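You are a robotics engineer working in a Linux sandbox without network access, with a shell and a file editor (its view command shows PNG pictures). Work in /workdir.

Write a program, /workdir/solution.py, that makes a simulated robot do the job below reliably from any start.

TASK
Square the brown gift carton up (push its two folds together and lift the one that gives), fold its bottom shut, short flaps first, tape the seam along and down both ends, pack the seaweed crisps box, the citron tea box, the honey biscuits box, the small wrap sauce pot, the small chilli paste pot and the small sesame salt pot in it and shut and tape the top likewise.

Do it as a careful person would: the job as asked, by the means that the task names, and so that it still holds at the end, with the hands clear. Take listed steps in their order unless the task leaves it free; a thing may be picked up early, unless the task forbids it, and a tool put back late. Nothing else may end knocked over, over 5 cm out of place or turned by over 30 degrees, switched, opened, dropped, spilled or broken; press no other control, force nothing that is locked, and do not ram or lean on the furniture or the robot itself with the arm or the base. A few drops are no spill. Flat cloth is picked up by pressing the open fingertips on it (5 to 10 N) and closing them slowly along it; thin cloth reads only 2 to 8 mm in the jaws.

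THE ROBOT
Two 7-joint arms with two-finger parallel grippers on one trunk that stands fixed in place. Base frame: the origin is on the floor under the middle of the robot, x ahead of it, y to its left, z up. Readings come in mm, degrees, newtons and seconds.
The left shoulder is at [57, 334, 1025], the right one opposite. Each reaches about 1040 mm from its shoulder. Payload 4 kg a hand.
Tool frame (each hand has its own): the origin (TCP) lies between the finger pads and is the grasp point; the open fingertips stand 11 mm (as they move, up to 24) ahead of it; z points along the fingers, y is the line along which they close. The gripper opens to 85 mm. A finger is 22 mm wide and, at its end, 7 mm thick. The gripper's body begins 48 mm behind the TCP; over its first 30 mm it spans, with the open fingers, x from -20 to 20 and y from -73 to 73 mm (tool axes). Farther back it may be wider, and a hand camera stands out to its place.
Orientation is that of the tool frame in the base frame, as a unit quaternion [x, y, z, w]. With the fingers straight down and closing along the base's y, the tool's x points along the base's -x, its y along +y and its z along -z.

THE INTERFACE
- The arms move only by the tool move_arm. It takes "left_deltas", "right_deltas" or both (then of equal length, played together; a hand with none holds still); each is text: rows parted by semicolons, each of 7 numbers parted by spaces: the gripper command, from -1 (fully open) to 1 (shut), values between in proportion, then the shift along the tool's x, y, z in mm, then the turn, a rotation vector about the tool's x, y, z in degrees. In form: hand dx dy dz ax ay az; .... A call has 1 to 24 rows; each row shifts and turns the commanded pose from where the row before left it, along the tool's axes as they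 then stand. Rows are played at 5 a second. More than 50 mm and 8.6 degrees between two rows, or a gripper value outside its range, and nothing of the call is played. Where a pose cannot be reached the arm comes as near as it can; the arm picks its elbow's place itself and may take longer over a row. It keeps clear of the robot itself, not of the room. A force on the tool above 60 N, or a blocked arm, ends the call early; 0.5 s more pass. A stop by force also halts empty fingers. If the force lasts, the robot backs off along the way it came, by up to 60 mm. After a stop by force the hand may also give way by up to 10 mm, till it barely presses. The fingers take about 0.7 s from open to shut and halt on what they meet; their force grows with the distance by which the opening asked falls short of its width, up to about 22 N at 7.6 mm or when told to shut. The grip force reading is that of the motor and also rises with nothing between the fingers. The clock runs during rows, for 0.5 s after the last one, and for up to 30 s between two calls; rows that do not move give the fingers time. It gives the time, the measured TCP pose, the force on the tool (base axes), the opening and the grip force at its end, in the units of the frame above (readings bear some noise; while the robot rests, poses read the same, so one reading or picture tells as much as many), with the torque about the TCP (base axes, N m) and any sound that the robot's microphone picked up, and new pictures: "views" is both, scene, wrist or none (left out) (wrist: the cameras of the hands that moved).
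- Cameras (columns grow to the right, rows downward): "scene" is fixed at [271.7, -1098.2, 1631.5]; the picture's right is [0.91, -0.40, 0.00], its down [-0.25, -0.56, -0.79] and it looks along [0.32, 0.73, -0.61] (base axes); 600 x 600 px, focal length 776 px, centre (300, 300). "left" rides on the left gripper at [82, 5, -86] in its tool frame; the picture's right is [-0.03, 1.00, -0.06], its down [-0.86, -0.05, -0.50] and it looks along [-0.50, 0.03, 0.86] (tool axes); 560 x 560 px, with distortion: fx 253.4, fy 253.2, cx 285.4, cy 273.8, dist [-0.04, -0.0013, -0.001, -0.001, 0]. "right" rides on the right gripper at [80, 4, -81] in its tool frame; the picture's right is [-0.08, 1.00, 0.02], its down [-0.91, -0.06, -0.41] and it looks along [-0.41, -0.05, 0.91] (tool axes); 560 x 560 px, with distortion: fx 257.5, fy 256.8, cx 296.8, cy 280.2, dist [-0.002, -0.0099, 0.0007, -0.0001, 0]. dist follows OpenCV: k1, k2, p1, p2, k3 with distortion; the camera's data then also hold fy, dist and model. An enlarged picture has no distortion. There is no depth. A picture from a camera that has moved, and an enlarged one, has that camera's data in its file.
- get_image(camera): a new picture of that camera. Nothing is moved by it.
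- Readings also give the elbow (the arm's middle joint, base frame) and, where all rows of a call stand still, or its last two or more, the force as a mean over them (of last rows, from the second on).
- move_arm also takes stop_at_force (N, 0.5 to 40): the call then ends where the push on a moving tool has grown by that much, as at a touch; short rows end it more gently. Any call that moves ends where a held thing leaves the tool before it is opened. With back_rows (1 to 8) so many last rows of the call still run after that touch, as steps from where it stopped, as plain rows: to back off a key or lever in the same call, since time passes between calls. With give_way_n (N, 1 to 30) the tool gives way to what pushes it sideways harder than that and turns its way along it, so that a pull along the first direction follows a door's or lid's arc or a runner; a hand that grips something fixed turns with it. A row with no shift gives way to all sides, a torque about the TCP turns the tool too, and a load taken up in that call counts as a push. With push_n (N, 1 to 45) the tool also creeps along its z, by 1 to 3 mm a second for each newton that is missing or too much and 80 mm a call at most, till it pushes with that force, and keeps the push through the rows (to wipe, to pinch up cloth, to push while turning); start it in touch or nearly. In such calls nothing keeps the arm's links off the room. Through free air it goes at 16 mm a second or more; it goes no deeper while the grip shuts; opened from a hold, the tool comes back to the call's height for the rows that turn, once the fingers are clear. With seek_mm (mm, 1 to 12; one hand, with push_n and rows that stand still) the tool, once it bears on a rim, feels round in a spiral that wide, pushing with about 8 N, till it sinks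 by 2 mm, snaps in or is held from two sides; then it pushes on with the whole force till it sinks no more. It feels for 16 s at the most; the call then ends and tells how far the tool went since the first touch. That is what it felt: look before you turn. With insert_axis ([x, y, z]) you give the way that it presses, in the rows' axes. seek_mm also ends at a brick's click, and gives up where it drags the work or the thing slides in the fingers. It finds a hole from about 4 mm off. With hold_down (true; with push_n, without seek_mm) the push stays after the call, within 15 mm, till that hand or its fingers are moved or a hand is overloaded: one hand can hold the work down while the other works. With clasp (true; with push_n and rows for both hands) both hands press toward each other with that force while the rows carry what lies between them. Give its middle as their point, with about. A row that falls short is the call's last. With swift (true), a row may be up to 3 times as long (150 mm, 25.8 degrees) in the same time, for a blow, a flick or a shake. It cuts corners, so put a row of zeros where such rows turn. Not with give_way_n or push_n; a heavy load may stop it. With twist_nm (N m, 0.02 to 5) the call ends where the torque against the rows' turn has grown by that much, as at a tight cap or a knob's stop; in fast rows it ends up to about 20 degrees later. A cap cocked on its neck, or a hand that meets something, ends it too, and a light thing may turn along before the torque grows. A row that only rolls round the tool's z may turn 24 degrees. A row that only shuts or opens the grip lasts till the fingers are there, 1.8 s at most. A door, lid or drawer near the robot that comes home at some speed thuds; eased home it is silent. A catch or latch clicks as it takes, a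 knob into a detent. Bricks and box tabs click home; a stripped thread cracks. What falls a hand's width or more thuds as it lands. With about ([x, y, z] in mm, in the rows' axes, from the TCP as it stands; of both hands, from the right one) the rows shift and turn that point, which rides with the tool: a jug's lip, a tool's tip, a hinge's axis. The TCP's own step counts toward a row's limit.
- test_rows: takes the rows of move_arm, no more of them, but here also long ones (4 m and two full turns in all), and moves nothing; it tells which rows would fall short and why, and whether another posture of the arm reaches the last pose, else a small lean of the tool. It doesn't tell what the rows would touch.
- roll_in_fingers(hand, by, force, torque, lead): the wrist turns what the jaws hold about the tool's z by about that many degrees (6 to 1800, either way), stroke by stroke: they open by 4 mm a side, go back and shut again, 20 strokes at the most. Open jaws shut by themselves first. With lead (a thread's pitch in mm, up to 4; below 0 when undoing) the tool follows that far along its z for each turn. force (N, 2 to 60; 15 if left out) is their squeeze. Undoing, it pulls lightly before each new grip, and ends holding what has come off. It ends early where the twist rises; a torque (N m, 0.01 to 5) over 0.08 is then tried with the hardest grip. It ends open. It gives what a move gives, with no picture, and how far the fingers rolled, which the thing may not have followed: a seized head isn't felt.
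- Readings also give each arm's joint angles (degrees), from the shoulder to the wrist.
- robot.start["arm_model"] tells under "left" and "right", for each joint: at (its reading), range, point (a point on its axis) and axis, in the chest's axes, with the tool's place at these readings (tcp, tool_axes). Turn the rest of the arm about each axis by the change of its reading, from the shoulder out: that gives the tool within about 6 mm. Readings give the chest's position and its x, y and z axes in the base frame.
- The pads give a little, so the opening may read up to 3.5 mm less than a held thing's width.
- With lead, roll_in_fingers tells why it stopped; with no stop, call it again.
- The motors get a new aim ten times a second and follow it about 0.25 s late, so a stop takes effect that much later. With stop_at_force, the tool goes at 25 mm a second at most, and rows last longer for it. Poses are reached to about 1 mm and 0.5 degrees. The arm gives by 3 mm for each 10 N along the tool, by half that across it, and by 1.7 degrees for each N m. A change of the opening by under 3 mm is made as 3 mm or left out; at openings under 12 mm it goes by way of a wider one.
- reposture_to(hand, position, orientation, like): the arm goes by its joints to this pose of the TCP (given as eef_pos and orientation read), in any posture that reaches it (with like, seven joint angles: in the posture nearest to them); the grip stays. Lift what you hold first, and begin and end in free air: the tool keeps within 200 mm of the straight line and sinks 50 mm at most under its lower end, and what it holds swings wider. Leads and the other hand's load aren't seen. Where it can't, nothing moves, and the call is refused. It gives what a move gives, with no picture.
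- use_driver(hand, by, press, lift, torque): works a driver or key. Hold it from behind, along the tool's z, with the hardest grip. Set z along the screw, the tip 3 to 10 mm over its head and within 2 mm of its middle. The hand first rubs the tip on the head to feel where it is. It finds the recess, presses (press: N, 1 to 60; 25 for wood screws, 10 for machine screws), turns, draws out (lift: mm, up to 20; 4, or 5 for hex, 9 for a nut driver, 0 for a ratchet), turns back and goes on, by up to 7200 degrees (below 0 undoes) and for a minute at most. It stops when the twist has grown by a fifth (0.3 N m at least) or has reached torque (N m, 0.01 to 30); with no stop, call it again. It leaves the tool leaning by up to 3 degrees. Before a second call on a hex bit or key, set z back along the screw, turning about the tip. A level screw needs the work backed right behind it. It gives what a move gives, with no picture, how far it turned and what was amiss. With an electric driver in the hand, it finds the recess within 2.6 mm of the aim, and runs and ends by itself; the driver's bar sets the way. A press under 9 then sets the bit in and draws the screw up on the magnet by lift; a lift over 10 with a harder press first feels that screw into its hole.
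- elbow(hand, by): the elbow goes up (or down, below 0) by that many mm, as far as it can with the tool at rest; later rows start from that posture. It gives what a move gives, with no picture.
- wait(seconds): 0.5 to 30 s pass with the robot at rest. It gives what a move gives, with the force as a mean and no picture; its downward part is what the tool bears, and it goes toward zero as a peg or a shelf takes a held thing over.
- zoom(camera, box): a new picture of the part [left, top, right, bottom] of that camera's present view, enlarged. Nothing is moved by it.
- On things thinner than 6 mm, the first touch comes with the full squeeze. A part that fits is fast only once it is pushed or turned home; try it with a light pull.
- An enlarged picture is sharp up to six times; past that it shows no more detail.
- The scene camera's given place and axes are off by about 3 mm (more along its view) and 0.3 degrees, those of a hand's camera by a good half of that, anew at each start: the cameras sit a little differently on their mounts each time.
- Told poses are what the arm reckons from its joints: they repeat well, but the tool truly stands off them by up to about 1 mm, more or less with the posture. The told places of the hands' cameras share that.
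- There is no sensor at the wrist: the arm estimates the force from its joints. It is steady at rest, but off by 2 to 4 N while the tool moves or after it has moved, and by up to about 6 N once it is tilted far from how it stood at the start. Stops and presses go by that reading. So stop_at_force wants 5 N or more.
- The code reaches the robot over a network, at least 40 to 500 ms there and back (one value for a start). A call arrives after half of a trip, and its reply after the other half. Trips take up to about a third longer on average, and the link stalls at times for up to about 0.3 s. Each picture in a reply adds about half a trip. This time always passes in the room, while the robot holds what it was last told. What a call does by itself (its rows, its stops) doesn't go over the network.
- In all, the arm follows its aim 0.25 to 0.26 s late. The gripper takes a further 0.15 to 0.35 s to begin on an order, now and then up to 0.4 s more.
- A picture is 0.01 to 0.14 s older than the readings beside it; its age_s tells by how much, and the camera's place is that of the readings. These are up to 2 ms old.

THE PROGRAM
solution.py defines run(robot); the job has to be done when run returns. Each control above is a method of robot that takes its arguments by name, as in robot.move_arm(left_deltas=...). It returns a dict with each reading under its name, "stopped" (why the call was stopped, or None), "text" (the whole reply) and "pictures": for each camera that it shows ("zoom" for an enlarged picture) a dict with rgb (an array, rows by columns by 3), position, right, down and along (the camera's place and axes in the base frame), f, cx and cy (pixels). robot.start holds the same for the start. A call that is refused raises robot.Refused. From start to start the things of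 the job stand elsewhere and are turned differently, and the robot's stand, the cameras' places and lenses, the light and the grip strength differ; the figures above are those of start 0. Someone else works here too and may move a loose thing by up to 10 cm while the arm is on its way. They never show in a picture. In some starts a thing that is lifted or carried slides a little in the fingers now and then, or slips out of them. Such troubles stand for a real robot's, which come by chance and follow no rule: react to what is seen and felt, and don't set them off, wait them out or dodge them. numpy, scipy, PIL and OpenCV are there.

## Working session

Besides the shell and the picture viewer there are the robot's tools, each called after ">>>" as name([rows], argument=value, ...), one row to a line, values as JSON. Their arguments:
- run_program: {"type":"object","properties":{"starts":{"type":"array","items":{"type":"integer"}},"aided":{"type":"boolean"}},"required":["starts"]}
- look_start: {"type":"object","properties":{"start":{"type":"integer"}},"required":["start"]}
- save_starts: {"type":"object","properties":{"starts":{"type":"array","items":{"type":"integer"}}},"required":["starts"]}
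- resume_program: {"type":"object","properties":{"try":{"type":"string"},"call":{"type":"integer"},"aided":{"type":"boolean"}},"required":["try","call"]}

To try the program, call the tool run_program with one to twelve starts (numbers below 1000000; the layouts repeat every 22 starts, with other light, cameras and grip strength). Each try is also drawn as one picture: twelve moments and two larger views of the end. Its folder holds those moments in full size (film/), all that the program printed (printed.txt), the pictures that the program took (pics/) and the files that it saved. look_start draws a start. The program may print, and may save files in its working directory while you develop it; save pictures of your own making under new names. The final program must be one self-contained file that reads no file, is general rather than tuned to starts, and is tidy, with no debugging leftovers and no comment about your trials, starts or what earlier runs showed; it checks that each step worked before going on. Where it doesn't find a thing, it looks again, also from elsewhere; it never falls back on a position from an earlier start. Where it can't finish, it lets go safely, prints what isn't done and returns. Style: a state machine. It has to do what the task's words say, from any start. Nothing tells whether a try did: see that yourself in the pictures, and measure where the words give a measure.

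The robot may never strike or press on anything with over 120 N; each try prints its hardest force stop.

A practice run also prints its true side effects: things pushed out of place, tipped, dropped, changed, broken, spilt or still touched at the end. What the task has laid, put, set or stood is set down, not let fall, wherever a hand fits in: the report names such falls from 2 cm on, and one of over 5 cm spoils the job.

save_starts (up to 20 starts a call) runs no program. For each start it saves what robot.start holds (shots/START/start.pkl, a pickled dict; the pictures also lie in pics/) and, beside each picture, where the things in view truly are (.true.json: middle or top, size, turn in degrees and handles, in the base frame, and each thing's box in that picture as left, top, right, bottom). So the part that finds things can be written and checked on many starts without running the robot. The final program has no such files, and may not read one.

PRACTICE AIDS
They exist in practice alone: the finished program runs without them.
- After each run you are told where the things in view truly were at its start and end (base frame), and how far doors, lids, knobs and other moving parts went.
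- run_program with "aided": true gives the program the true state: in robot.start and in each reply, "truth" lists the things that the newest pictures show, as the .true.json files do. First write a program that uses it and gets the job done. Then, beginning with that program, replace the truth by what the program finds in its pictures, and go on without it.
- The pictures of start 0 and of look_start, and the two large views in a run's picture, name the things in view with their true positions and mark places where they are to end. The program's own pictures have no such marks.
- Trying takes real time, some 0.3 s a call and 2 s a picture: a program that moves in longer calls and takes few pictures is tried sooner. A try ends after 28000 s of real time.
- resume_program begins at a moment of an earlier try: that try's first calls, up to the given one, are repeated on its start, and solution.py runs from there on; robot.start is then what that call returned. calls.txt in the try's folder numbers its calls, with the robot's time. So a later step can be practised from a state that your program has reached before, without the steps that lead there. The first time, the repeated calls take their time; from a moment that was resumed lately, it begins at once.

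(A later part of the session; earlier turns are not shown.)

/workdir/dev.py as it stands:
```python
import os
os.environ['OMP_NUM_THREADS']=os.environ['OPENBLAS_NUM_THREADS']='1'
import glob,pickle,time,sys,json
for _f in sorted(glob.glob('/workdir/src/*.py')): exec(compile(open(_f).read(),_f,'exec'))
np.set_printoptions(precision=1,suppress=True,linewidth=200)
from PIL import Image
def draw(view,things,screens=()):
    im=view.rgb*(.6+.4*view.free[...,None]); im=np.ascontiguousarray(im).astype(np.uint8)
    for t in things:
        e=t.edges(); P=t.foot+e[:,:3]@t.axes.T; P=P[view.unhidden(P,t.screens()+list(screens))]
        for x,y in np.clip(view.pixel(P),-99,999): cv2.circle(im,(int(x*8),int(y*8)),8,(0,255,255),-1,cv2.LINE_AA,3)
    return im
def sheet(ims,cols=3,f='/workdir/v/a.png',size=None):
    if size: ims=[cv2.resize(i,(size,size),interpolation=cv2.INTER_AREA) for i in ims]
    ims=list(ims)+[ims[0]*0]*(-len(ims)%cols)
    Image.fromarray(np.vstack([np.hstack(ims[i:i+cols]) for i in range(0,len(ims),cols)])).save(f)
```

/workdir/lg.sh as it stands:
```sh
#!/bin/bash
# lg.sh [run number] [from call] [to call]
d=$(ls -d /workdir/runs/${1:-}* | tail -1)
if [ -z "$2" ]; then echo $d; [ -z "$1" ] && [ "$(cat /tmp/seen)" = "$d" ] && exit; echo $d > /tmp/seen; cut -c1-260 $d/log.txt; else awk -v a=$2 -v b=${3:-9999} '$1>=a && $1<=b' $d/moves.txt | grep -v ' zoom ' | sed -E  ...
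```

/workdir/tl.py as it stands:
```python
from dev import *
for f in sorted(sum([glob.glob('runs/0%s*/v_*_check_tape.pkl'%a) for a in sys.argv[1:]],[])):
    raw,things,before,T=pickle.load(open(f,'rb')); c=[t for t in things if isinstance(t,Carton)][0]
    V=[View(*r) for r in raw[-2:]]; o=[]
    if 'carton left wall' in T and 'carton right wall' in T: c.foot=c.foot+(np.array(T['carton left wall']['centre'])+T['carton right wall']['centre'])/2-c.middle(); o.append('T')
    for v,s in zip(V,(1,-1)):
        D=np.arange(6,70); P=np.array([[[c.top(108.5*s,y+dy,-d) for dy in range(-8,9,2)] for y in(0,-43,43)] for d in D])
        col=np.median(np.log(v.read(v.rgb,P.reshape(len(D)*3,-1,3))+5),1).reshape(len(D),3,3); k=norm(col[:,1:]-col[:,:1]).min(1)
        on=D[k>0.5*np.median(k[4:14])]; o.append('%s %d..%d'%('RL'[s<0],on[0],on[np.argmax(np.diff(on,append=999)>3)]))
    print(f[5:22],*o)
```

>>> run_program(starts=[47,63,65,51,49,64,57,59], aided=true)

```text
start 47: the program ran to its end; ended at 1507 s after 552 calls; force stops 0; side effects: none; picture: runs/065_start47/film.png
truly, at the start (base frame, mm): brown gift carton middle [630.0, -364.0, 735.0], turned -102.0 degrees; seaweed crisps box middle [736.0, -89.0, 755.0], turned -132.0 degrees; brown gift carton inside top [591.0, -356.0, 817.0], turned -102.0 degrees; citron tea box middle [691.0, -151.0, 755.0], turned 145.0 degrees; honey biscuits box middle [761.0, -8.0, 755.0], turned -25.0 degrees; small wrap sauce pot middle [692.0, 34.0, 755.0], turned -154.0 degrees; small chilli paste pot middle [629.0, -97.0, 755.0], turned 115.0 degrees; small sesame salt pot middle [650.0, -27.0, 755.0], turned 130.0 degrees; brown gift carton left bottom flap middle [555.0, -323.0, 742.0],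 turned to 0.0 degrees (shut 90.0, open 0.0); brown gift carton front bottom flap middle [546.0, -347.0, 735.0], turned to 0.0 degrees (shut 90.0, open 0.0); brown gift carton left wall middle [635.0, -340.0, 742.0], turned to 2.0 degrees (shut 90.0, open 0.0); goods tray middle [699.0, -56.0, 739.0], turned 148.0 degrees; brown gift carton back bottom flap middle [513.0, -503.0, 744.0], turned to 0.0 degrees (shut 90.0, open 0.0); brown gift carton left top flap middle [716.0, -356.0, 742.0], turned to 0.0 degrees (shut 90.0, open 0.0); brown gift carton front top flap middle [715.0, -382.0, 735.0], turned to 0.0 degrees (shut 90.0, open 0.0); brown gift carton back wall middle [597.0, -521.0, 744.0], turned to 178.0 degrees (shut 90.0, open 0.0)
truly, at the end (base frame, mm): brown gift carton middle [675.0, -371.0, 780.0], turned -92.0 degrees; seaweed crisps box middle [596.0, -320.0, 794.0], turned -1.0 degrees; brown gift carton inside top [593.0, -369.0, 741.0], turned -92.0 degrees; citron tea box middle [594.0, -372.0, 791.0], turned -2.0 degrees; honey biscuits box middle [595.0, -426.0, 794.0], turned 178.0 degrees; small wrap sauce pot middle [593.0, -428.0, 758.0], turned 95.0 degrees; small chilli paste pot middle [593.0, -371.0, 755.0], turned 61.0 degrees; small sesame salt pot middle [595.0, -314.0, 758.0], turned 98.0 degrees; brown gift carton right top flap middle [590.0, -438.0, 822.0], turned to 90.0 degrees (shut 90.0, open 0.0); brown gift carton back top flap middle [552.0, -373.0, 826.0], turned to 90.3 degrees (shut 90.0, open 0.0); brown gift carton right wall middle [590.0, -478.0, 780.0], turned to 88.0 degrees (shut 90.0, open 0.0); brown gift carton back wall middle [511.0, -372.0, 780.0], turned to 92.0 degrees (shut 90.0, open 0.0);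 brown gift carton front top flap middle [634.0, -370.0, 826.0], turned to 90.3 degrees (shut 90.0, open 0.0); brown gift carton left top flap middle [596.0, -305.0, 822.0], turned to 90.0 degrees (shut 90.0, open 0.0); brown gift carton back bottom flap middle [552.0, -373.0, 735.0], turned to 90.0 degrees (shut 90.0, open 0.0); red tape gun middle [602.0, -721.0, 762.0], turned -36.0 degrees
truly, parts that move: brown gift carton left bottom flap turns from 90 (shut) to 0 (open) degrees: 0 at the start, 0 to 92.1 on the way, 89.7 at the end; brown gift carton front bottom flap turns from 90 (shut) to 0 (open) degrees: 0 at the start, 0 to 90.3 on the way, 90 at the end; brown gift carton left wall turns from 90 (shut) to 0 (open) degrees: 2 at the start, 2 to 92.2 on the way, 88 at the end; brown gift carton back bottom flap turns from 90 (shut) to 0 (open) degrees: 0 at the start, 0 to 90.3 on the way, 90 at the end; brown gift carton left top flap turns from 90 (shut) to 0 (open) degrees: 0 at the start, 0 to 92.1 on the way, 90 at the end; brown gift carton front top flap turns from 90 (shut) to 0 (open) degrees: 0 at the start, -0.6 to 90.3 on the way, 90.3 at the end; brown gift carton back wall turns from 90 (shut) to 0 (open) degrees: 178 at the start, 45 to 178 on the way, 92 at the end; brown gift carton back top flap turns from 90 (shut) to 0 (open) degrees: 0 at the start, -0.1 to 90.3 on the way, 90.3 at the end

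start 63: the program ran to its end; ended at 1107 s after 484 calls; force stops 0; side effects: none; picture: runs/065_start63/film.png
truly, at the start (base frame, mm): brown gift carton middle [670.0, -205.0, 732.0], turned -111.0 degrees; seaweed crisps box middle [623.0, 172.0, 752.0], turned 11.0 degrees; brown gift carton inside top [633.0, -190.0, 814.0], turned -111.0 degrees; citron tea box middle [643.0, 3.0, 752.0], turned -6.0 degrees; honey biscuits box middle [629.0, 98.0, 752.0], turned 166.0 degrees; small wrap sauce pot middle [702.0, 169.0, 752.0], turned -91.0 degrees; small chilli paste pot middle [706.0, 86.0, 752.0], turned -53.0 degrees; small sesame salt pot middle [735.0, 21.0, 752.0], turned 173.0 degrees; brown gift carton front bottom flap middle [590.0, -174.0, 732.0], turned to 0.0 degrees (shut 90.0, open 0.0); brown gift carton left bottom flap middle [602.0, -152.0, 739.0], turned to 0.0 degrees (shut 90.0, open 0.0); brown gift carton back bottom flap middle [532.0, -323.0, 742.0], turned to 0.0 degrees (shut 90.0, open 0.0); goods tray middle [664.0, 96.0, 736.0], turned 7.0 degrees; brown gift carton right bottom flap middle [527.0, -348.0, 735.0], turned to -0.0 degrees (shut 90.0, open 0.0); brown gift carton left wall middle [679.0, -181.0, 739.0], turned to 2.0 degrees (shut 90.0, open 0.0); brown gift carton back wall middle [613.0, -354.0, 742.0], turned to 178.0 degrees (shut 90.0, open 0.0); brown gift carton left top flap middle [756.0, -211.0, 739.0], turned to 0.0 degrees (shut 90.0, open 0.0)
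truly, at the end (base frame, mm): brown gift carton middle [727.0, -260.0, 778.0], turned -92.0 degrees; seaweed crisps box middle [643.0, -313.0, 792.0], turned 178.0 degrees; brown gift carton inside top [645.0, -257.0, 738.0], turned -92.0 degrees; citron tea box middle [645.0, -260.0, 788.0], turned 178.0 degrees; honey biscuits box middle [646.0, -207.0, 792.0], turned 178.0 degrees; small wrap sauce pot middle [643.0, -319.0, 756.0], turned 170.0 degrees; small chilli paste pot middle [647.0, -201.0, 756.0], turned 8.0 degrees; small sesame salt pot middle [646.0, -260.0, 752.0], turned 6.0 degrees; brown gift carton right top flap middle [641.0, -326.0, 820.0], turned to 90.0 degrees (shut 90.0, open 0.0); brown gift carton right wall middle [641.0, -367.0, 778.0], turned to 88.0 degrees (shut 90.0, open 0.0); brown gift carton back top flap middle [604.0, -261.0, 823.0], turned to 90.3 degrees (shut 90.0, open 0.0); brown gift carton back wall middle [563.0, -259.0, 778.0], turned to 92.0 degrees (shut 90.0, open 0.0); brown gift carton front top flap middle [686.0, -259.0, 823.0], turned to 90.3 degrees (shut 90.0, open 0.0); brown gift carton right bottom flap middle [641.0, -326.0, 736.0], turned to 89.7 degrees (shut 90.0, open 0.0)
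truly, parts that move: brown gift carton front bottom flap turns from 90 (shut) to 0 (open) degrees: 0 at the start, 0 to 90.3 on the way, 90 at the end; brown gift carton left bottom flap turns from 90 (shut) to 0 (open) degrees: 0 at the start, 0 to 92.3 on the way, 89.7 at the end; brown gift carton back bottom flap turns from 90 (shut) to 0 (open) degrees: 0 at the start, 0 to 90.3 on the way, 90 at the end; brown gift carton right bottom flap turns from 90 (shut) to 0 (open) degrees: -0 at the start, -0 to 91.8 on the way, 89.7 at the end; brown gift carton left wall turns from 90 (shut) to 0 (open) degrees: 2 at the start, 2 to 91.8 on the way, 88 at the end; brown gift carton back wall turns from 90 (shut) to 0 (open) degrees: 178 at the start, 45 to 178 on the way, 92 at the end; brown gift carton left top flap turns from 90 (shut) to 0 (open) degrees: 0 at the start, 0 to 92.1 on the way, 90 at the end; brown gift carton back top flap turns from 90 (shut) to 0 (open) degrees: 0 at the start, 0 to 90.3 on the way, 90.3 at the end

start 65: the program ran to its end; ended at 1314 s after 579 calls; force stops 0; side effects: none; picture: runs/065_start65/film.png
truly, at the start (base frame, mm): brown gift carton middle [655.0, -278.0, 751.0], turned -70.0 degrees; seaweed crisps box middle [630.0, 51.0, 771.0], turned -85.0 degrees; brown gift carton inside top [618.0, -291.0, 833.0], turned -70.0 degrees; citron tea box middle [786.0, -12.0, 771.0], turned 61.0 degrees; honey biscuits box middle [711.0, 24.0, 771.0], turned 7.0 degrees; small wrap sauce pot middle [612.0, -28.0, 771.0], turned -38.0 degrees; small chilli paste pot middle [740.0, -89.0, 771.0], turned -52.0 degrees; small sesame salt pot middle [676.0, -49.0, 771.0], turned 14.0 degrees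; brown gift carton left bottom flap middle [569.0, -283.0, 758.0], turned to 0.0 degrees (shut 90.0, open 0.0); brown gift carton front bottom flap middle [574.0, -308.0, 751.0], turned to 0.0 degrees (shut 90.0, open 0.0); goods tray middle [698.0, -17.0, 755.0], turned -108.0 degrees; brown gift carton left wall middle [646.0, -254.0, 758.0], turned to 2.0 degrees (shut 90.0, open 0.0); brown gift carton back bottom flap middle [629.0, -458.0, 761.0], turned to 0.0 degrees (shut 90.0, open 0.0); brown gift carton left top flap middle [724.0, -226.0, 758.0], turned to 0.0 degrees (shut 90.0, open 0.0); brown gift carton front top flap middle [736.0, -248.0, 751.0], turned to 0.0 degrees (shut 90.0, open 0.0); brown gift carton back wall middle [710.0, -428.0, 761.0], turned to 178.0 degrees (shut 90.0, open 0.0)
truly, at the end (base frame, mm): brown gift carton middle [716.0, -298.0, 797.0], turned -92.0 degrees; seaweed crisps box middle [632.0, -351.0, 811.0], turned 178.0 degrees; brown gift carton inside top [635.0, -296.0, 757.0], turned -92.0 degrees; citron tea box middle [633.0, -300.0, 807.0], turned -2.0 degrees; honey biscuits box middle [635.0, -247.0, 811.0], turned 178.0 degrees; small wrap sauce pot middle [632.0, -356.0, 775.0], turned 171.0 degrees; small sesame salt pot middle [636.0, -241.0, 775.0], turned 36.0 degrees; brown gift carton right top flap middle [631.0, -365.0, 839.0], turned to 90.0 degrees (shut 90.0, open 0.0); brown gift carton back top flap middle [593.0, -300.0, 842.0], turned to 90.1 degrees (shut 90.0, open 0.0); brown gift carton right wall middle [631.0, -405.0, 797.0], turned to 88.0 degrees (shut 90.0, open 0.0); brown gift carton back wall middle [553.0, -299.0, 797.0], turned to 92.0 degrees (shut 90.0, open 0.0); brown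 gift carton front top flap middle [676.0, -297.0, 842.0], turned to 90.3 degrees (shut 90.0, open 0.0); red tape gun middle [673.0, -667.0, 778.0], turned -21.0 degrees; brown gift carton back bottom flap middle [593.0, -300.0, 751.0], turned to 90.0 degrees (shut 90.0, open 0.0); brown gift carton left top flap middle [638.0, -233.0, 839.0], turned to 90.0 degrees (shut 90.0, open 0.0)
truly, parts that move: brown gift carton left bottom flap turns from 90 (shut) to 0 (open) degrees: 0 at the start, 0 to 91.9 on the way, 89.7 at the end; brown gift carton front bottom flap turns from 90 (shut) to 0 (open) degrees: 0 at the start, -0.2 to 90.3 on the way, 90 at the end; brown gift carton left wall turns from 90 (shut) to 0 (open) degrees: 2 at the start, 2 to 91.1 on the way, 88 at the end; brown gift carton back bottom flap turns from 90 (shut) to 0 (open) degrees: 0 at the start, -2.9 to 90.3 on the way, 90 at the end; brown gift carton left top flap turns from 90 (shut) to 0 (open) degrees: 0 at the start, 0 to 92.1 on the way, 90 at the end; brown gift carton front top flap turns from 90 (shut) to 0 (open) degrees: 0 at the start, -0.5 to 90.3 on the way, 90.3 at the end; brown gift carton back wall turns from 90 (shut) to 0 (open) degrees: 178 at the start, 45 to 178 on the way, 92 at the end; brown gift carton back top flap turns from 90 (shut) to 0 (open) degrees: 0 at the start, 0 to 90.3 on the way, 90.1 at the end

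start 51: the program ran to its end; ended at 1300 s after 545 calls; force stops 0; side effects: none; picture: runs/065_start51/film.png
truly, at the start (base frame, mm): brown gift carton middle [610.0, -385.0, 743.0], turned -76.0 degrees; seaweed crisps box middle [621.0, 26.0, 763.0], turned -165.0 degrees; brown gift carton inside top [571.0, -394.0, 824.0], turned -76.0 degrees; citron tea box middle [737.0, -97.0, 763.0], turned -163.0 degrees; honey biscuits box middle [678.0, -36.0, 763.0], turned 167.0 degrees; small wrap sauce pot middle [800.0, -20.0, 763.0], turned 4.0 degrees; small chilli paste pot middle [694.0, 86.0, 763.0], turned 31.0 degrees; small sesame salt pot middle [732.0, 24.0, 763.0], turned -8.0 degrees; brown gift carton left bottom flap middle [524.0, -380.0, 749.0], turned to 0.0 degrees (shut 90.0, open 0.0); brown gift carton front bottom flap middle [526.0, -405.0, 743.0], turned to 0.0 degrees (shut 90.0, open 0.0); brown gift carton left wall middle [604.0, -360.0, 749.0], turned to 2.0 degrees (shut 90.0, open 0.0); brown gift carton left top flap middle [684.0, -341.0, 749.0], turned to 0.0 degrees (shut 90.0, open 0.0); brown gift carton back bottom flap middle [563.0, -560.0, 752.0], turned to 0.0 degrees (shut 90.0, open 0.0); brown gift carton front top flap middle [694.0, -364.0, 743.0], turned to 0.0 degrees (shut 90.0, open 0.0); brown gift carton back wall middle [647.0, -540.0, 752.0], turned to 178.0 degrees (shut 90.0, open 0.0)
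truly, at the end (base frame, mm): brown gift carton middle [736.0, -349.0, 788.0], turned -91.0 degrees; seaweed crisps box middle [656.0, -397.0, 802.0], turned -1.0 degrees; citron tea box middle [653.0, -350.0, 798.0], turned 178.0 degrees; honey biscuits box middle [655.0, -297.0, 802.0], turned 178.0 degrees; small wrap sauce pot middle [656.0, -350.0, 762.0], turned -103.0 degrees; small chilli paste pot middle [652.0, -408.0, 766.0], turned -87.0 degrees; small sesame salt pot middle [657.0, -293.0, 766.0], turned 8.0 degrees; brown gift carton right top flap middle [651.0, -416.0, 830.0], turned to 90.0 degrees (shut 90.0, open 0.0); brown gift carton right wall middle [652.0, -457.0, 788.0], turned to 88.0 degrees (shut 90.0, open 0.0); brown gift carton back top flap middle [613.0, -352.0, 834.0], turned to 90.3 degrees (shut 90.0, open 0.0); red tape gun middle [791.0, -740.0, 768.0], turned 74.0 degrees; brown gift carton front top flap middle [695.0, -348.0, 834.0], turned to 90.2 degrees (shut 90.0, open 0.0); brown gift carton back wall middle [572.0, -351.0, 788.0], turned to 92.0 degrees (shut 90.0, open 0.0); brown gift carton left top flap middle [656.0, -284.0, 830.0], turned to 90.0 degrees (shut 90.0, open 0.0); brown gift carton left wall middle [656.0, -243.0, 788.0], turned to 88.0 degrees (shut 90.0, open 0.0)
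truly, parts that move: brown gift carton left bottom flap turns from 90 (shut) to 0 (open) degrees: 0 at the start, 0 to 92.8 on the way, 89.7 at the end; brown gift carton front bottom flap turns from 90 (shut) to 0 (open) degrees: 0 at the start, -0.5 to 90.3 on the way, 90 at the end; brown gift carton left wall turns from 90 (shut) to 0 (open) degrees: 2 at the start, 2 to 96.1 on the way, 88 at the end; brown gift carton left top flap turns from 90 (shut) to 0 (open) degrees: 0 at the start, 0 to 93.1 on the way, 90 at the end; brown gift carton back bottom flap turns from 90 (shut) to 0 (open) degrees: 0 at the start, -4.8 to 90.3 on the way, 90 at the end; brown gift carton front top flap turns from 90 (shut) to 0 (open) degrees: 0 at the start, 0 to 90.3 on the way, 90.2 at the end; brown gift carton back wall turns from 90 (shut) to 0 (open) degrees: 178 at the start, 45 to 178 on the way, 92 at the end; brown gift carton back top flap turns from 90 (shut) to 0 (open) degrees: 0 at the start, 0 to 90.3 on the way, 90.3 at the end

start 49: the program ran to its end; ended at 1209 s after 517 calls; force stops 0; side effects: none; picture: runs/065_start49/film.png
truly, at the start (base frame, mm): brown gift carton middle [667.0, -29.0, 733.0], turned -75.0 degrees; seaweed crisps box middle [733.0, 252.0, 753.0], turned -114.0 degrees; brown gift carton inside top [629.0, -39.0, 814.0], turned -75.0 degrees; citron tea box middle [689.0, 304.0, 753.0], turned -125.0 degrees; honey biscuits box middle [629.0, 355.0, 753.0], turned -125.0 degrees; small wrap sauce pot middle [563.0, 309.0, 753.0], turned 130.0 degrees; small chilli paste pot middle [667.0, 198.0, 753.0], turned 165.0 degrees; small sesame salt pot middle [613.0, 255.0, 753.0], turned 48.0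 degrees; brown gift carton front bottom flap middle [584.0, -51.0, 733.0], turned to 0.0 degrees (shut 90.0, open 0.0); brown gift carton left bottom flap middle [581.0, -26.0, 739.0], turned to 0.0 degrees (shut 90.0, open 0.0); brown gift carton back bottom flap middle [625.0, -206.0, 742.0], turned to 0.0 degrees (shut 90.0, open 0.0); brown gift carton right bottom flap middle [635.0, -229.0, 736.0], turned to -0.0 degrees (shut 90.0, open 0.0); brown gift carton left wall middle [661.0, -5.0, 739.0], turned to 2.0 degrees (shut 90.0, open 0.0); brown gift carton back wall middle [708.0, -184.0, 742.0], turned to 178.0 degrees (shut 90.0, open 0.0); brown gift carton right wall middle [714.0, -208.0, 736.0], turned to 2.0 degrees (shut 90.0, open 0.0); brown gift carton left top flap middle [741.0, 16.0, 739.0], turned to 0.0 degrees (shut 90.0, open 0.0)
truly, at the end (base frame, mm): brown gift carton middle [753.0, -147.0, 778.0], turned -86.0 degrees; seaweed crisps box middle [674.0, -153.0, 790.0], turned -175.0 degrees; brown gift carton inside top [671.0, -153.0, 739.0], turned -86.0 degrees; citron tea box middle [670.0, -105.0, 792.0], turned -176.0 degrees; honey biscuits box middle [677.0, -209.0, 792.0], turned -176.0 degrees; small wrap sauce pot middle [678.0, -215.0, 756.0], turned -47.0 degrees; small chilli paste pot middle [674.0, -156.0, 754.0], turned 40.0 degrees; small sesame salt pot middle [670.0, -96.0, 756.0], turned 57.0 degrees
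truly, parts that move: brown gift carton front bottom flap turns from 90 (shut) to 0 (open) degrees: 0 at the start, -1.3 to 90.3 on the way, 90 at the end; brown gift carton left bottom flap turns from 90 (shut) to 0 (open) degrees: 0 at the start, 0 to 91.5 on the way, 89.7 at the end; brown gift carton back bottom flap turns from 90 (shut) to 0 (open) degrees: 0 at the start, 0 to 90.3 on the way, 90 at the end; brown gift carton right bottom flap turns from 90 (shut) to 0 (open) degrees: -0 at the start, -0 to 91.3 on the way, 89.7 at the end; brown gift carton left wall turns from 90 (shut) to 0 (open) degrees: 2 at the start, 2 to 90.3 on the way, 88 at the end; brown gift carton back wall turns from 90 (shut) to 0 (open) degrees: 178 at the start, 45 to 178 on the way, 92 at the end; brown gift carton right wall turns from 90 (shut) to 0 (open) degrees: 2 at the start, 2 to 135 on the way, 88 at the end; brown gift carton left top flap turns from 90 (shut) to 0 (open) degrees: 0 at the start, 0 to 92.5 on the way, 90 at the end

start 64: the program ran to its end; ended at 1282 s after 520 calls; force stops 0; side effects: none; picture: runs/065_start64/film.png
truly, at the start (base frame, mm): seaweed crisps box middle [799.0, -65.0, 754.0], turned 126.0 degrees; brown gift carton inside top [640.0, -294.0, 815.0], turned -124.0 degrees; citron tea box middle [711.0, -60.0, 754.0], turned 84.0 degrees; honey biscuits box middle [629.0, -47.0, 754.0], turned -102.0 degrees; small wrap sauce pot middle [740.0, 17.0, 754.0], turned 63.0 degrees; small chilli paste pot middle [812.0, 16.0, 754.0], turned -68.0 degrees; small sesame salt pot middle [647.0, 37.0, 754.0], turned 103.0 degrees; brown gift carton left bottom flap middle [618.0, -249.0, 740.0],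 turned to 0.0 degrees (shut 90.0, open 0.0); brown gift carton front bottom flap middle [601.0, -267.0, 734.0], turned to 0.0 degrees (shut 90.0, open 0.0); brown gift carton back bottom flap middle [512.0, -400.0, 743.0], turned to 0.0 degrees (shut 90.0, open 0.0); brown gift carton right bottom flap middle [501.0, -423.0, 736.0], turned to -0.0 degrees (shut 90.0, open 0.0); brown gift carton left wall middle [686.0, -295.0, 740.0], turned to 2.0 degrees (shut 90.0, open 0.0); brown gift carton back wall middle [583.0, -448.0, 743.0], turned to 178.0 degrees (shut 90.0, open 0.0); brown gift carton right wall middle [569.0, -469.0, 736.0], turned to 2.0 degrees (shut 90.0, open 0.0); brown gift carton left top flap middle [755.0, -341.0, 740.0], turned to 0.0 degrees (shut 90.0, open 0.0); brown gift carton front top flap middle [744.0, -364.0, 734.0], turned to 0.0 degrees (shut 90.0, open 0.0)
truly, at the end (base frame, mm): brown gift carton middle [708.0, -319.0, 779.0], turned -92.0 degrees; seaweed crisps box middle [627.0, -316.0, 791.0], turned -2.0 degrees; citron tea box middle [628.0, -264.0, 793.0], turned 177.0 degrees; honey biscuits box middle [626.0, -365.0, 793.0], turned -2.0 degrees; small wrap sauce pot middle [628.0, -261.0, 757.0], turned 111.0 degrees; small chilli paste pot middle [628.0, -317.0, 755.0], turned -105.0 degrees; small sesame salt pot middle [626.0, -372.0, 757.0], turned -131.0 degrees; brown gift carton right top flap middle [623.0, -384.0, 821.0], turned to 90.0 degrees (shut 90.0, open 0.0); brown gift carton back top flap middle [585.0, -319.0, 825.0], turned to 90.3 degrees (shut 90.0, open 0.0); brown gift carton right wall middle [622.0, -425.0, 779.0], turned to 88.0 degrees (shut 90.0, open 0.0); brown gift carton back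 wall middle [545.0, -318.0, 779.0], turned to 92.0 degrees (shut 90.0, open 0.0); brown gift carton front top flap middle [668.0, -317.0, 825.0], turned to 90.3 degrees (shut 90.0, open 0.0); brown gift carton left top flap middle [631.0, -252.0, 821.0], turned to 90.0 degrees (shut 90.0, open 0.0)
truly, parts that move: brown gift carton left bottom flap turns from 90 (shut) to 0 (open) degrees: 0 at the start, 0 to 91.9 on the way, 89.7 at the end; brown gift carton front bottom flap turns from 90 (shut) to 0 (open) degrees: 0 at the start, -0.2 to 90.3 on the way, 90 at the end; brown gift carton back bottom flap turns from 90 (shut) to 0 (open) degrees: 0 at the start, 0 to 90.3 on the way, 90 at the end; brown gift carton right bottom flap turns from 90 (shut) to 0 (open) degrees: -0 at the start, -0 to 92 on the way, 89.7 at the end; brown gift carton left wall turns from 90 (shut) to 0 (open) degrees: 2 at the start, 2 to 135 on the way, 88 at the end; brown gift carton back wall turns from 90 (shut) to 0 (open) degrees: 178 at the start, 45 to 178 on the way, 92 at the end; brown gift carton right wall turns from 90 (shut) to 0 (open) degrees: 2 at the start, 2 to 135 on the way, 88 at the end; brown gift carton left top flap turns from 90 (shut) to 0 (open) degrees: 0 at the start, 0 to 92.6 on the way, 90 at the end

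start 57: the program ran to its end; ended at 1220 s after 501 calls; force stops 0; side effects: none; picture: runs/065_start57/film.png
truly, at the start (base frame, mm): brown gift carton middle [646.0, -16.0, 739.0], turned -79.0 degrees; seaweed crisps box middle [583.0, 181.0, 759.0], turned 112.0 degrees; brown gift carton inside top [607.0, -24.0, 820.0], turned -79.0 degrees; citron tea box middle [748.0, 171.0, 759.0], turned -89.0 degrees; honey biscuits box middle [648.0, 179.0, 759.0], turned 108.0 degrees; small wrap sauce pot middle [592.0, 265.0, 759.0], turned 16.0 degrees; small chilli paste pot middle [762.0, 264.0, 759.0], turned 179.0 degrees; small sesame salt pot middle [686.0, 263.0, 759.0], turned -40.0 degrees; brown gift carton left bottom flap middle [560.0, -7.0, 745.0], turned to 0.0 degrees (shut 90.0, open 0.0); brown gift carton front bottom flap middle [561.0, -33.0, 739.0], turned to 0.0 degrees (shut 90.0, open 0.0); brown gift carton back bottom flap middle [592.0, -189.0, 748.0], turned to 0.0 degrees (shut 90.0, open 0.0); brown gift carton left wall middle [641.0, 9.0, 745.0], turned to 2.0 degrees (shut 90.0, open 0.0); brown gift carton right bottom flap middle [600.0, -213.0, 741.0], turned to -0.0 degrees (shut 90.0, open 0.0); brown gift carton back wall middle [676.0, -173.0, 748.0], turned to 178.0 degrees (shut 90.0, open 0.0); brown gift carton right wall middle [681.0, -198.0, 741.0], turned to 2.0 degrees (shut 90.0, open 0.0); brown gift carton left top flap middle [722.0, 25.0, 745.0], turned to 0.0 degrees (shut 90.0, open 0.0)
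truly, at the end (base frame, mm): brown gift carton middle [737.0, -76.0, 784.0], turned -82.0 degrees; seaweed crisps box middle [663.0, -140.0, 798.0], turned 8.0 degrees; brown gift carton inside top [656.0, -87.0, 745.0], turned -82.0 degrees; citron tea box middle [656.0, -90.0, 794.0], turned -172.0 degrees; honey biscuits box middle [647.0, -35.0, 798.0], turned -172.0 degrees; small wrap sauce pot middle [648.0, -32.0, 762.0], turned 82.0 degrees; small chilli paste pot middle [665.0, -148.0, 762.0], turned 113.0 degrees; small sesame salt pot middle [657.0, -89.0, 758.0], turned 38.0 degrees
truly, parts that move: brown gift carton left bottom flap turns from 90 (shut) to 0 (open) degrees: 0 at the start, 0 to 92.2 on the way, 89.7 at the end; brown gift carton front bottom flap turns from 90 (shut) to 0 (open) degrees: 0 at the start, -0.3 to 90.3 on the way, 90 at the end; brown gift carton back bottom flap turns from 90 (shut) to 0 (open) degrees: 0 at the start, 0 to 90.3 on the way, 90 at the end; brown gift carton left wall turns from 90 (shut) to 0 (open) degrees: 2 at the start, 2 to 90.4 on the way, 88 at the end; brown gift carton right bottom flap turns from 90 (shut) to 0 (open) degrees: -0 at the start, -0 to 91.7 on the way, 89.7 at the end; brown gift carton back wall turns from 90 (shut) to 0 (open) degrees: 178 at the start, 45 to 178 on the way, 92 at the end; brown gift carton right wall turns from 90 (shut) to 0 (open) degrees: 2 at the start, 2 to 135 on the way, 88 at the end; brown gift carton left top flap turns from 90 (shut) to 0 (open) degrees: 0 at the start, 0 to 92.1 on the way, 90 at the end

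start 59: the program ran to its end; ended at 1310 s after 519 calls; force stops 0; side effects: none; picture: runs/065_start59/film.png
truly, at the start (base frame, mm): brown gift carton middle [662.0, -56.0, 737.0], turned -101.0 degrees; seaweed crisps box middle [763.0, 211.0, 757.0], turned -83.0 degrees; brown gift carton inside top [623.0, -48.0, 819.0], turned -101.0 degrees; citron tea box middle [608.0, 213.0, 757.0], turned 91.0 degrees; honey biscuits box middle [682.0, 228.0, 757.0], turned 9.0 degrees; small wrap sauce pot middle [592.0, 116.0, 757.0], turned -13.0 degrees; small chilli paste pot middle [779.0, 122.0, 757.0], turned 145.0 degrees; small sesame salt pot middle [676.0, 145.0, 757.0], turned 70.0 degrees; brown gift carton back bottom flap middle [546.0, -196.0, 746.0], turned to 0.0 degrees (shut 90.0, open 0.0); brown gift carton right bottom flap middle [544.0, -221.0, 740.0], turned to -0.0 degrees (shut 90.0, open 0.0); brown gift carton front bottom flap middle [577.0, -39.0, 737.0], turned to 0.0 degrees (shut 90.0, open 0.0); goods tray middle [684.0, 176.0, 741.0], turned -91.0 degrees; brown gift carton left bottom flap middle [586.0, -15.0, 744.0], turned to 0.0 degrees (shut 90.0, open 0.0); brown gift carton back wall middle [630.0, -213.0, 746.0], turned to 178.0 degrees (shut 90.0, open 0.0); brown gift carton right wall middle [625.0, -238.0, 740.0], turned to 2.0 degrees (shut 90.0, open 0.0); brown gift carton left wall middle [667.0, -32.0, 744.0], turned to 2.0 degrees (shut 90.0, open 0.0)
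truly, at the end (base frame, mm): brown gift carton middle [738.0, -101.0, 783.0], turned -81.0 degrees; seaweed crisps box middle [659.0, -117.0, 793.0], turned -170.0 degrees; brown gift carton inside top [658.0, -113.0, 743.0], turned -81.0 degrees; citron tea box middle [652.0, -64.0, 796.0], turned -172.0 degrees; honey biscuits box middle [667.0, -167.0, 796.0], turned 8.0 degrees; small wrap sauce pot middle [648.0, -59.0, 760.0], turned 29.0 degrees; small chilli paste pot middle [659.0, -116.0, 757.0], turned 121.0 degrees; small sesame salt pot middle [668.0, -173.0, 760.0], turned -10.0 degrees; brown gift carton left top flap middle [649.0, -50.0, 825.0], turned to 89.0 degrees (shut 90.0, open 0.0); brown gift carton front top flap middle [703.0, -106.0, 847.0], turned to 62.1 degrees (shut 90.0, open 0.0); brown gift carton back top flap middle [609.0, -126.0, 853.0], turned to 52.4 degrees (shut 90.0, open 0.0); brown gift carton left wall middle [642.0, -10.0, 783.0], turned to 88.0 degrees (shut 90.0, open 0.0); brown gift carton left bottom flap middle [649.0, -50.0, 741.0], turned to 89.7 degrees (shut 90.0, open 0.0); brown gift carton right top flap middle [666.0, -181.0, 825.0], turned to 88.7 degrees (shut 90.0, open 0.0); brown gift carton back wall middle [577.0, -130.0, 783.0], turned to 92.0 degrees (shut 90.0, open 0.0); brown gift carton front bottom flap middle [698.0, -107.0, 737.0], turned to 90.0 degrees (shut 90.0, open 0.0)
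truly, parts that move: brown gift carton back bottom flap turns from 90 (shut) to 0 (open) degrees: 0 at the start, 0 to 90.3 on the way, 90.1 at the end; brown gift carton right bottom flap turns from 90 (shut) to 0 (open) degrees: -0 at the start, -0 to 90.9 on the way, 89.7 at the end; brown gift carton front bottom flap turns from 90 (shut) to 0 (open) degrees: 0 at the start, -0.9 to 90.3 on the way, 90 at the end; brown gift carton left bottom flap turns from 90 (shut) to 0 (open) degrees: 0 at the start, 0 to 91.4 on the way, 89.7 at the end; brown gift carton back wall turns from 90 (shut) to 0 (open) degrees: 178 at the start, 45 to 178 on the way, 92 at the end; brown gift carton right wall turns from 90 (shut) to 0 (open) degrees: 2 at the start, 2 to 135 on the way, 88 at the end; brown gift carton left wall turns from 90 (shut) to 0 (open) degrees: 2 at the start, 2 to 90.6 on the way, 88 at the end; brown gift carton right top flap turns from 90 (shut) to 0 (open) degrees: -0 at the start, -0 to 92.6 on the way, 88.7 at the end
```

```bash
cd /workdir && cat > bs.sh <<'EOF'
#!/bin/bash
# only the failures of a run
for d in /workdir/runs/${1}*; do echo -n "== $(basename $d) "; awk '/^[0-9]+ /{s=$1":"tolower($2); t=$3" "$4; if($2~/BRING|DRAW|PRESS|FETCH/) printf "%s ",s} /^FAILED/{printf "\n  %s\n",substr($0,1,200)} / grip /{printf "(%s) ",$NF} /heard/&&!/rip|snap/{printf "[%s] ",$0} END{print s,t}' $d/log.txt; done
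EOF
chmod +x bs.sh; ./bs.sh 065; ./py tl.py 65
```

```text
== 065_start47 (0.5) 
  FAILED 376 Trouble('the box is not properly between the fingers') pack:625 pick_up:644 take:173
(0.4) 547:end t=1507 real=2072
== 065_start49 (0.9) (1.0) 517:end t=1208 real=1790
== 065_start51 (0.1) 
  FAILED 357 Trouble('the right hand met something on its way') pack:625 pick_up:643 creep:213

  FAILED 463 Trouble('the tape gun is not where it was') take_gun:434 grasp_gun:411 g:51 confirm:130
(-0.7) [   519 stow_gun:502 heard: thud] 
  FAILED 519 Trouble('the right hand has lost what it held') stow_gun:502 reach:63 approach:304 travel:348 heed:190
520:fetch_gun 
  FAILED 527 Trouble('the right hand has no room or reach for its work') fetch_gun:524 plan:53
527:!fetch_gun 527:fetch_gun 
  FAILED 531 Trouble('the right hand has no room or reach for its work') fetch_gun:524 plan:53
531:!fetch_gun 531:fetch_gun 
  FAILED 535 Trouble('the right hand has no room or reach for its work') fetch_gun:524 plan:53
535:!fetch_gun 535:fetch_gun 
  FAILED 539 Trouble('the right hand has no room or reach for its work') fetch_gun:524 plan:53
539:!fetch_gun 539:fetch_gun 
  FAILED 543 Trouble('the right hand has no room or reach for its work') fetch_gun:524 plan:53
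543:!fetch_gun 543:!fetch_gun t=1299 real=1881
== 065_start57 
  FAILED 146 Trouble('the tape gun is not where it was') take_gun:434 grasp_gun:411 g:51 confirm:130
(0.3) (-0.1) 501:end t=1220 real=1763
== 065_start59 (-0.1) 
  FAILED 253 Trouble('the right hand met something on its way') pack:625 pick_up:643 creep:213
[   442 tape:442 heard: thud] 
  FAILED 442 Trouble('the right hand has lost what it held') tape:442 reach:63 approach:304 travel:348 heed:190
444:fetch_gun 
  FAILED 459 Trouble('the tape gun is not to be found') fetch_gun:512 g:51 locate:115
459:!fetch_gun 459:fetch_gun 
  FAILED 473 Trouble('the tape gun is not to be found') fetch_gun:512 g:51 locate:115
473:!fetch_gun 473:fetch_gun 
  FAILED 487 Trouble('the tape gun is not to be found') fetch_gun:512 g:51 locate:115
487:!fetch_gun 487:fetch_gun 
  FAILED 501 Trouble('the tape gun is not to be found') fetch_gun:512 g:51 locate:115
501:!fetch_gun 501:fetch_gun 
  FAILED 515 Trouble('the tape gun is not to be found') fetch_gun:512 g:51 locate:115
515:!fetch_gun 515:fetch_gun 515:fetch_gun 515:fetch_gun t=1310 real=1832
== 065_start63 (0.3) (0.0) 482:end t=1107 real=1608
== 065_start64 (-0.2) (0.4) 518:end t=1282 real=1814
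== 065_start65 (0.5) 
  FAILED 281 Trouble('the pot is not properly between the fingers') pack:625 pick_up:644 take:173
(0.2) 574:end t=1314 real=1863
065_start47/v_207 T R 6..58 L 6..58
065_start47/v_544 T R 6..69 L 6..69
065_start49/v_184 T R 6..62 L 6..58
065_start49/v_515 T R 6..69 L 6..69
065_start51/v_203 T R 6..63 L 6..63
065_start57/v_215 T R 6..61 L 6..59
065_start57/v_497 T R 6..69 L 6..69
065_start59/v_204 T R 6..60 L 6..58
065_start63/v_189 T R 6..64 L 6..61
065_start63/v_480 T R 6..69 L 6..69
065_start64/v_205 T R 6..58 L 6..58
065_start64/v_515 T R 6..69 L 6..69
065_start65/v_208 T R 6..63 L 6..59
065_start65/v_572 T R 6..69 L 6..69
```

```bash
cd /workdir; Q=1 ./lg.sh 065_start59 436 444; sed -n '/^444 /,/^459 /p' runs/065_start59/log.txt | cut -c1-150; grep "confirm tape" runs/065_start59/log.txt; ./py -c "
from dev import *
im=np.array(Image.open('runs/065_start59/o_459_locate.jpg'))
sheet([im[:,i*560:(i+1)*560] for i in range(6)],3,size=420)"
```

```text
437 move grasp_gun:412 r p[670.6 -393.8 767.] lag[1.8 -0.4 -1.5] F[1.3 -0.1 -1.1] w50.0/0.1 q[22 54 38 94 135 -26 4] 
438 move grasp_gun:413 r p[670.3 -393.8 767.5] lag[1.5 -0.4 -1.] F[1.4 -0.1 -1.1] w29.2/0.0 q[22 54 38 94 135 -26 4] 
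439 move grasp_gun:414 r p[677.4 -398. 764.6] lag[1.9 -0.4 1.1] F[1. 0.4 0.2] w29.2/0.2 q[21 55 38 92 135 -26 4] 
440 move grasp_gun:415 r p[678.1 -398. 765.1] lag[2.6 -0.4 1.6] F[2.6 0.5 2.1] w22.0/40.8 q[22 55 39 92 135 -26 4] 
441 move take_gun:435 r p[676. -397.6 872.9] lag[0.5 0. -0.6] F[0.7 -0.9 -5.] w22.0/41.3 q[26 46 47 89 144 -39 -2] 
442 repo tape:442 r p[664. -349.7 1162.7] lag F[0.6 -1. -0.9] w0.0/31.0 q[4 9 17 99 135 -29 6] heard: thud stopped (right hand): the held thing left the tool; the commanded pose is now the measured one
443 move recover:694 l p[641.1 3.6 956.8] lag[-0.7 -0.5 -5.7] F[0.8 0.6 -1.] w85.0/0.1 q[11 46 8 84 -78 63 -58] 
444 move put_down:675 r p[664. -349.6 1162.7] lag[0. 0.1 0.] F[0.7 -1.1 -0.9] w10.0/0.1 q[4 9 17 99 135 -29 6] 
444 FETCH_GUN t=991 real=1382
   459 locate tape gun [699.3 -235.5 733.9] 123.5 s=0.17 
FAILED 459 Trouble('the tape gun is not to be found') fetch_gun:512 g:51 locate:115
459 !FETCH_GUN t=1038 real=1463
   140 confirm tape gun [711.9 -400.8 733.9] -32.1 s=0.53 err [1.9 0.2 -1.1] -0
   436 confirm tape gun [714.1 -400.8 733.9] -32.2 s=0.54 
```

View /workdir/v/a.png

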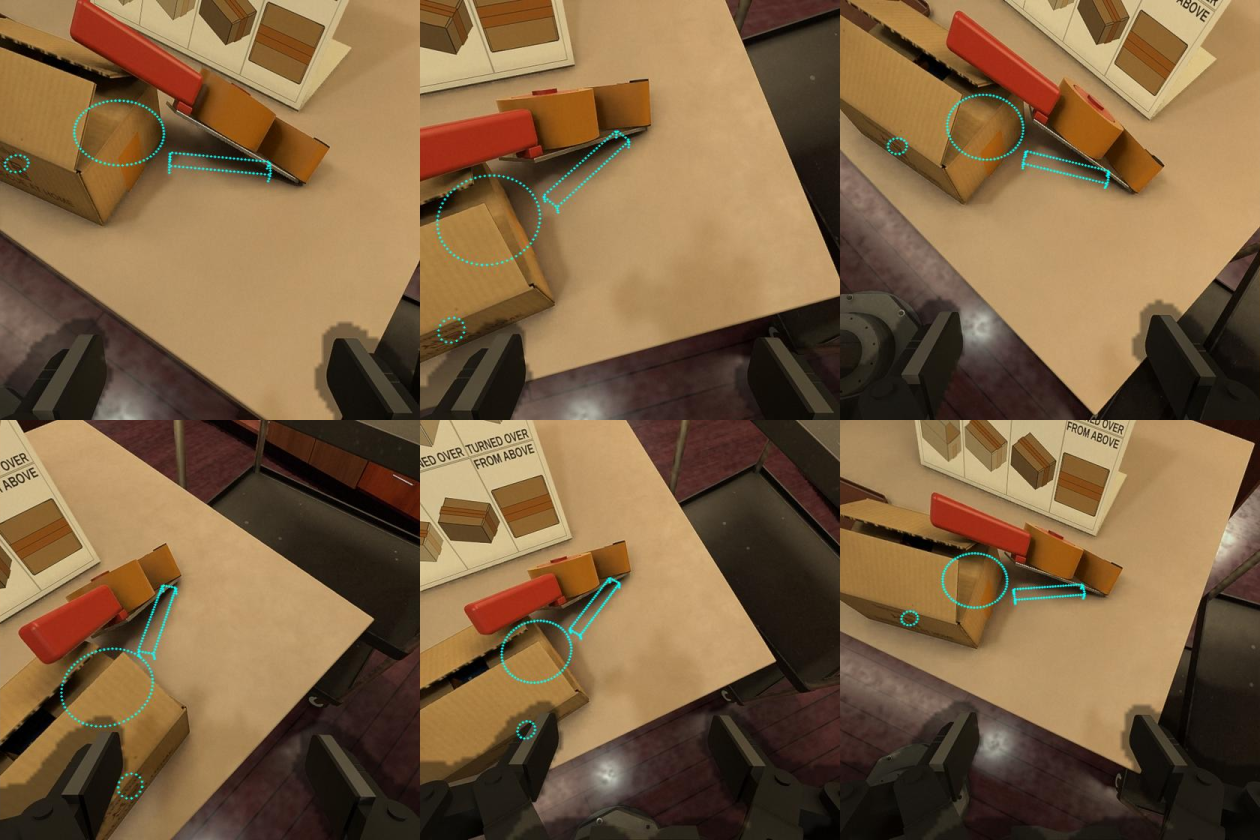

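```bash
cd /workdir && sed -n 1,58p src/c_sight.py; grep -n "^def " -A1 src/a_base.py | grep -v "^--" | cut -c1-150 | head -70
```

```text
# ---------------------------------------------------------------- sight

class View:
    """A picture without distortion, its camera, and a map of its edges that leaves out the robot."""

    def __init__(self, picture, robot_balls):
        self.rgb = picture['rgb'].astype(np.float32)
        self.eye = np.asarray(picture['position'], float)
        self.axes = np.column_stack([picture[key] for key in ('right', 'down', 'along')])
        self.focal, self.middle = picture['f'], np.array([picture['cx'], picture['cy']]) - 0.5
        rows, columns = self.rgb.shape[:2]
        pixels = np.stack(np.meshgrid(np.arange(2, columns, 5), np.arange(2, rows, 5)), -1)
        rays = unit(np.dstack([(pixels - self.middle) / self.focal, np.ones(pixels.shape[:2])])) @ self.axes.T
        to_ball, radius = robot_balls[:, :3] - self.eye, robot_balls[:, 3] + 5
        ahead = to_ball @ self.axes[:, 2] > 25
        hidden = (rays @ to_ball[ahead].T > np.sqrt(np.abs(norm(to_ball) ** 2 - radius ** 2))[ahead]).any(-1)
        self.free = cv2.resize((~hidden).astype(np.float32), (columns, rows))
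        self.maps = {0: self.edge_map() * self.free[..., None]}

    def edge_map(self):
        """Each edge as a vector at twice the angle of its normal, of length up to 1 whatever its contrast."""
        smooth = cv2.GaussianBlur(np.log(self.rgb + 40), (0, 0), 1.1)
        gx, gy = cv2.Sobel(smooth, -1, 1, 0, scale=1 / 8), cv2.Sobel(smooth, -1, 0, 1, scale=1 / 8)
        xx, xy, yy = (gx * gx).sum(2), (gx * gy).sum(2), (gy * gy).sum(2)
        scale = cv2.dilate(xx + yy, np.ones((5, 5))) + 12 * np.median(xx + yy) + 1e-4
        return np.dstack([(xx - yy) / scale, 2 * xy / scale])

    def pixel(self, points):
        local = (points - self.eye) @ self.axes
        return self.focal * local[..., :2] / np.maximum(local[..., 2:], 1e-2) + self.middle

    def read(self, image, points):
        """The image's values at the points; zero outside the picture."""
        pixels = np.clip(self.pixel(points), -9, 9999).astype(np.float32)
        values = cv2.remap(image, pixels.reshape(-1, pixels.shape[-2], 2), None, cv2.INTER_LINEAR)
        return values.reshape(points.shape[:-1] + image.shape[2:])

    def unhidden(self, points, solids):
        seen = np.ones(len(points), bool)
        for solid in solids:
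            start, ray = (points - solid.centre) @ solid.axes, (self.eye - points) @ solid.axes + 1e-9
            a, b = (solid.half - 0.4 - start) / ray, (0.4 - solid.half - start) / ray
            seen &= np.maximum(np.minimum(a, b).max(1), 0) > np.minimum(np.maximum(a, b).min(1), 1)
        return seen

    def match(self, points, directions, blur):
        """How well the picture bears out an edge at each point (-1 to 1), within about blur mm."""
        sigma = blur * self.focal / norm(points.reshape(-1, 3)[::7].mean(0) - self.eye)
        level = int(np.clip(np.round(2 * np.log2(sigma + 1e-3) + 1), 0, 10))
        if level not in self.maps:
            sigma = 2 ** ((level - 1) / 2)
            self.maps[level] = cv2.GaussianBlur(self.maps[0], (0, 0), sigma) * np.hypot(1, sigma / 2).item()
        edges = self.read(self.maps[level], points)
        dx, dy = np.moveaxis(self.pixel(points + directions) - self.pixel(points), -1, 0)
        agreement = (edges[..., 0] * (dy * dy - dx * dx) - edges[..., 1] * 2 * dx * dy) / (dx * dx + dy * dy + 1e-9)
        return np.tanh(1.3 * agreement)


31:def sind(angle):
32-    return np.sin(np.radians(angle))
35:def cosd(angle):
36-    return np.cos(np.radians(angle))
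39:def norm(vector):
40-    return np.linalg.norm(vector, axis=-1)
43:def unit(vector):
44-    vector = np.asarray(vector, float)
48:def turn(axis, angle):
49-    return Rotation.from_rotvec(unit(axis) * np.radians(angle)).as_matrix()
52:def heading(yaw):
53-    return np.array([cosd(yaw), sind(yaw), 0.0])
56:def yaw_of(vector):
57-    return np.degrees(np.arctan2(vector[1], vector[0]))
60:def frame(z, x):
61-    """The rotation with this z axis whose x axis is as near to x as can be."""
67:def leaning(toward, tilt, roll=0):
68-    """Fingers down, with the hand leaning one way; without roll its camera is on the other side."""
72:def steps(start, end, step):
73-    """Evenly spaced values from start to end, both included."""
77:def block(centre, size, axes=np.eye(3)):
78-    return Solid(np.asarray(centre, float), axes, np.asarray(size, float) / 2)
81:def placed(solids, position, axes):
82-    return [Solid(position + axes @ s.centre, axes @ s.axes, s.half) for s in solids]
85:def carried(balls, positions, rotations):
86-    """Balls (x, y, z, radius) of a moving frame, in the base frame at each of its poses."""
91:def gaps_to_solids(balls, solids):
92-    """For each solid, the least gap of each set of balls, up to 150."""
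103:def gap_to_solids(balls, solids):
104-    return gaps_to_solids(balls, solids).min(0)
107:def gap_to_balls(balls, others):
108-    a, b = balls[..., :3], others[:, :3]
113:def pose_change(a, b):
114-    """Shift and rotation vector (degrees) that lead from pose a to pose b, in the axes of a."""
118:def fill_in(paths, step, twist):
119-    """Subdivide equally long lists of poses in step with each other; their first poses are left out."""
132:def shifted(pose, offset):
133-    return pose[0] + offset, pose[1]
136:def backed(pose, distance):
137-    """The pose drawn back along its own z axis."""
```

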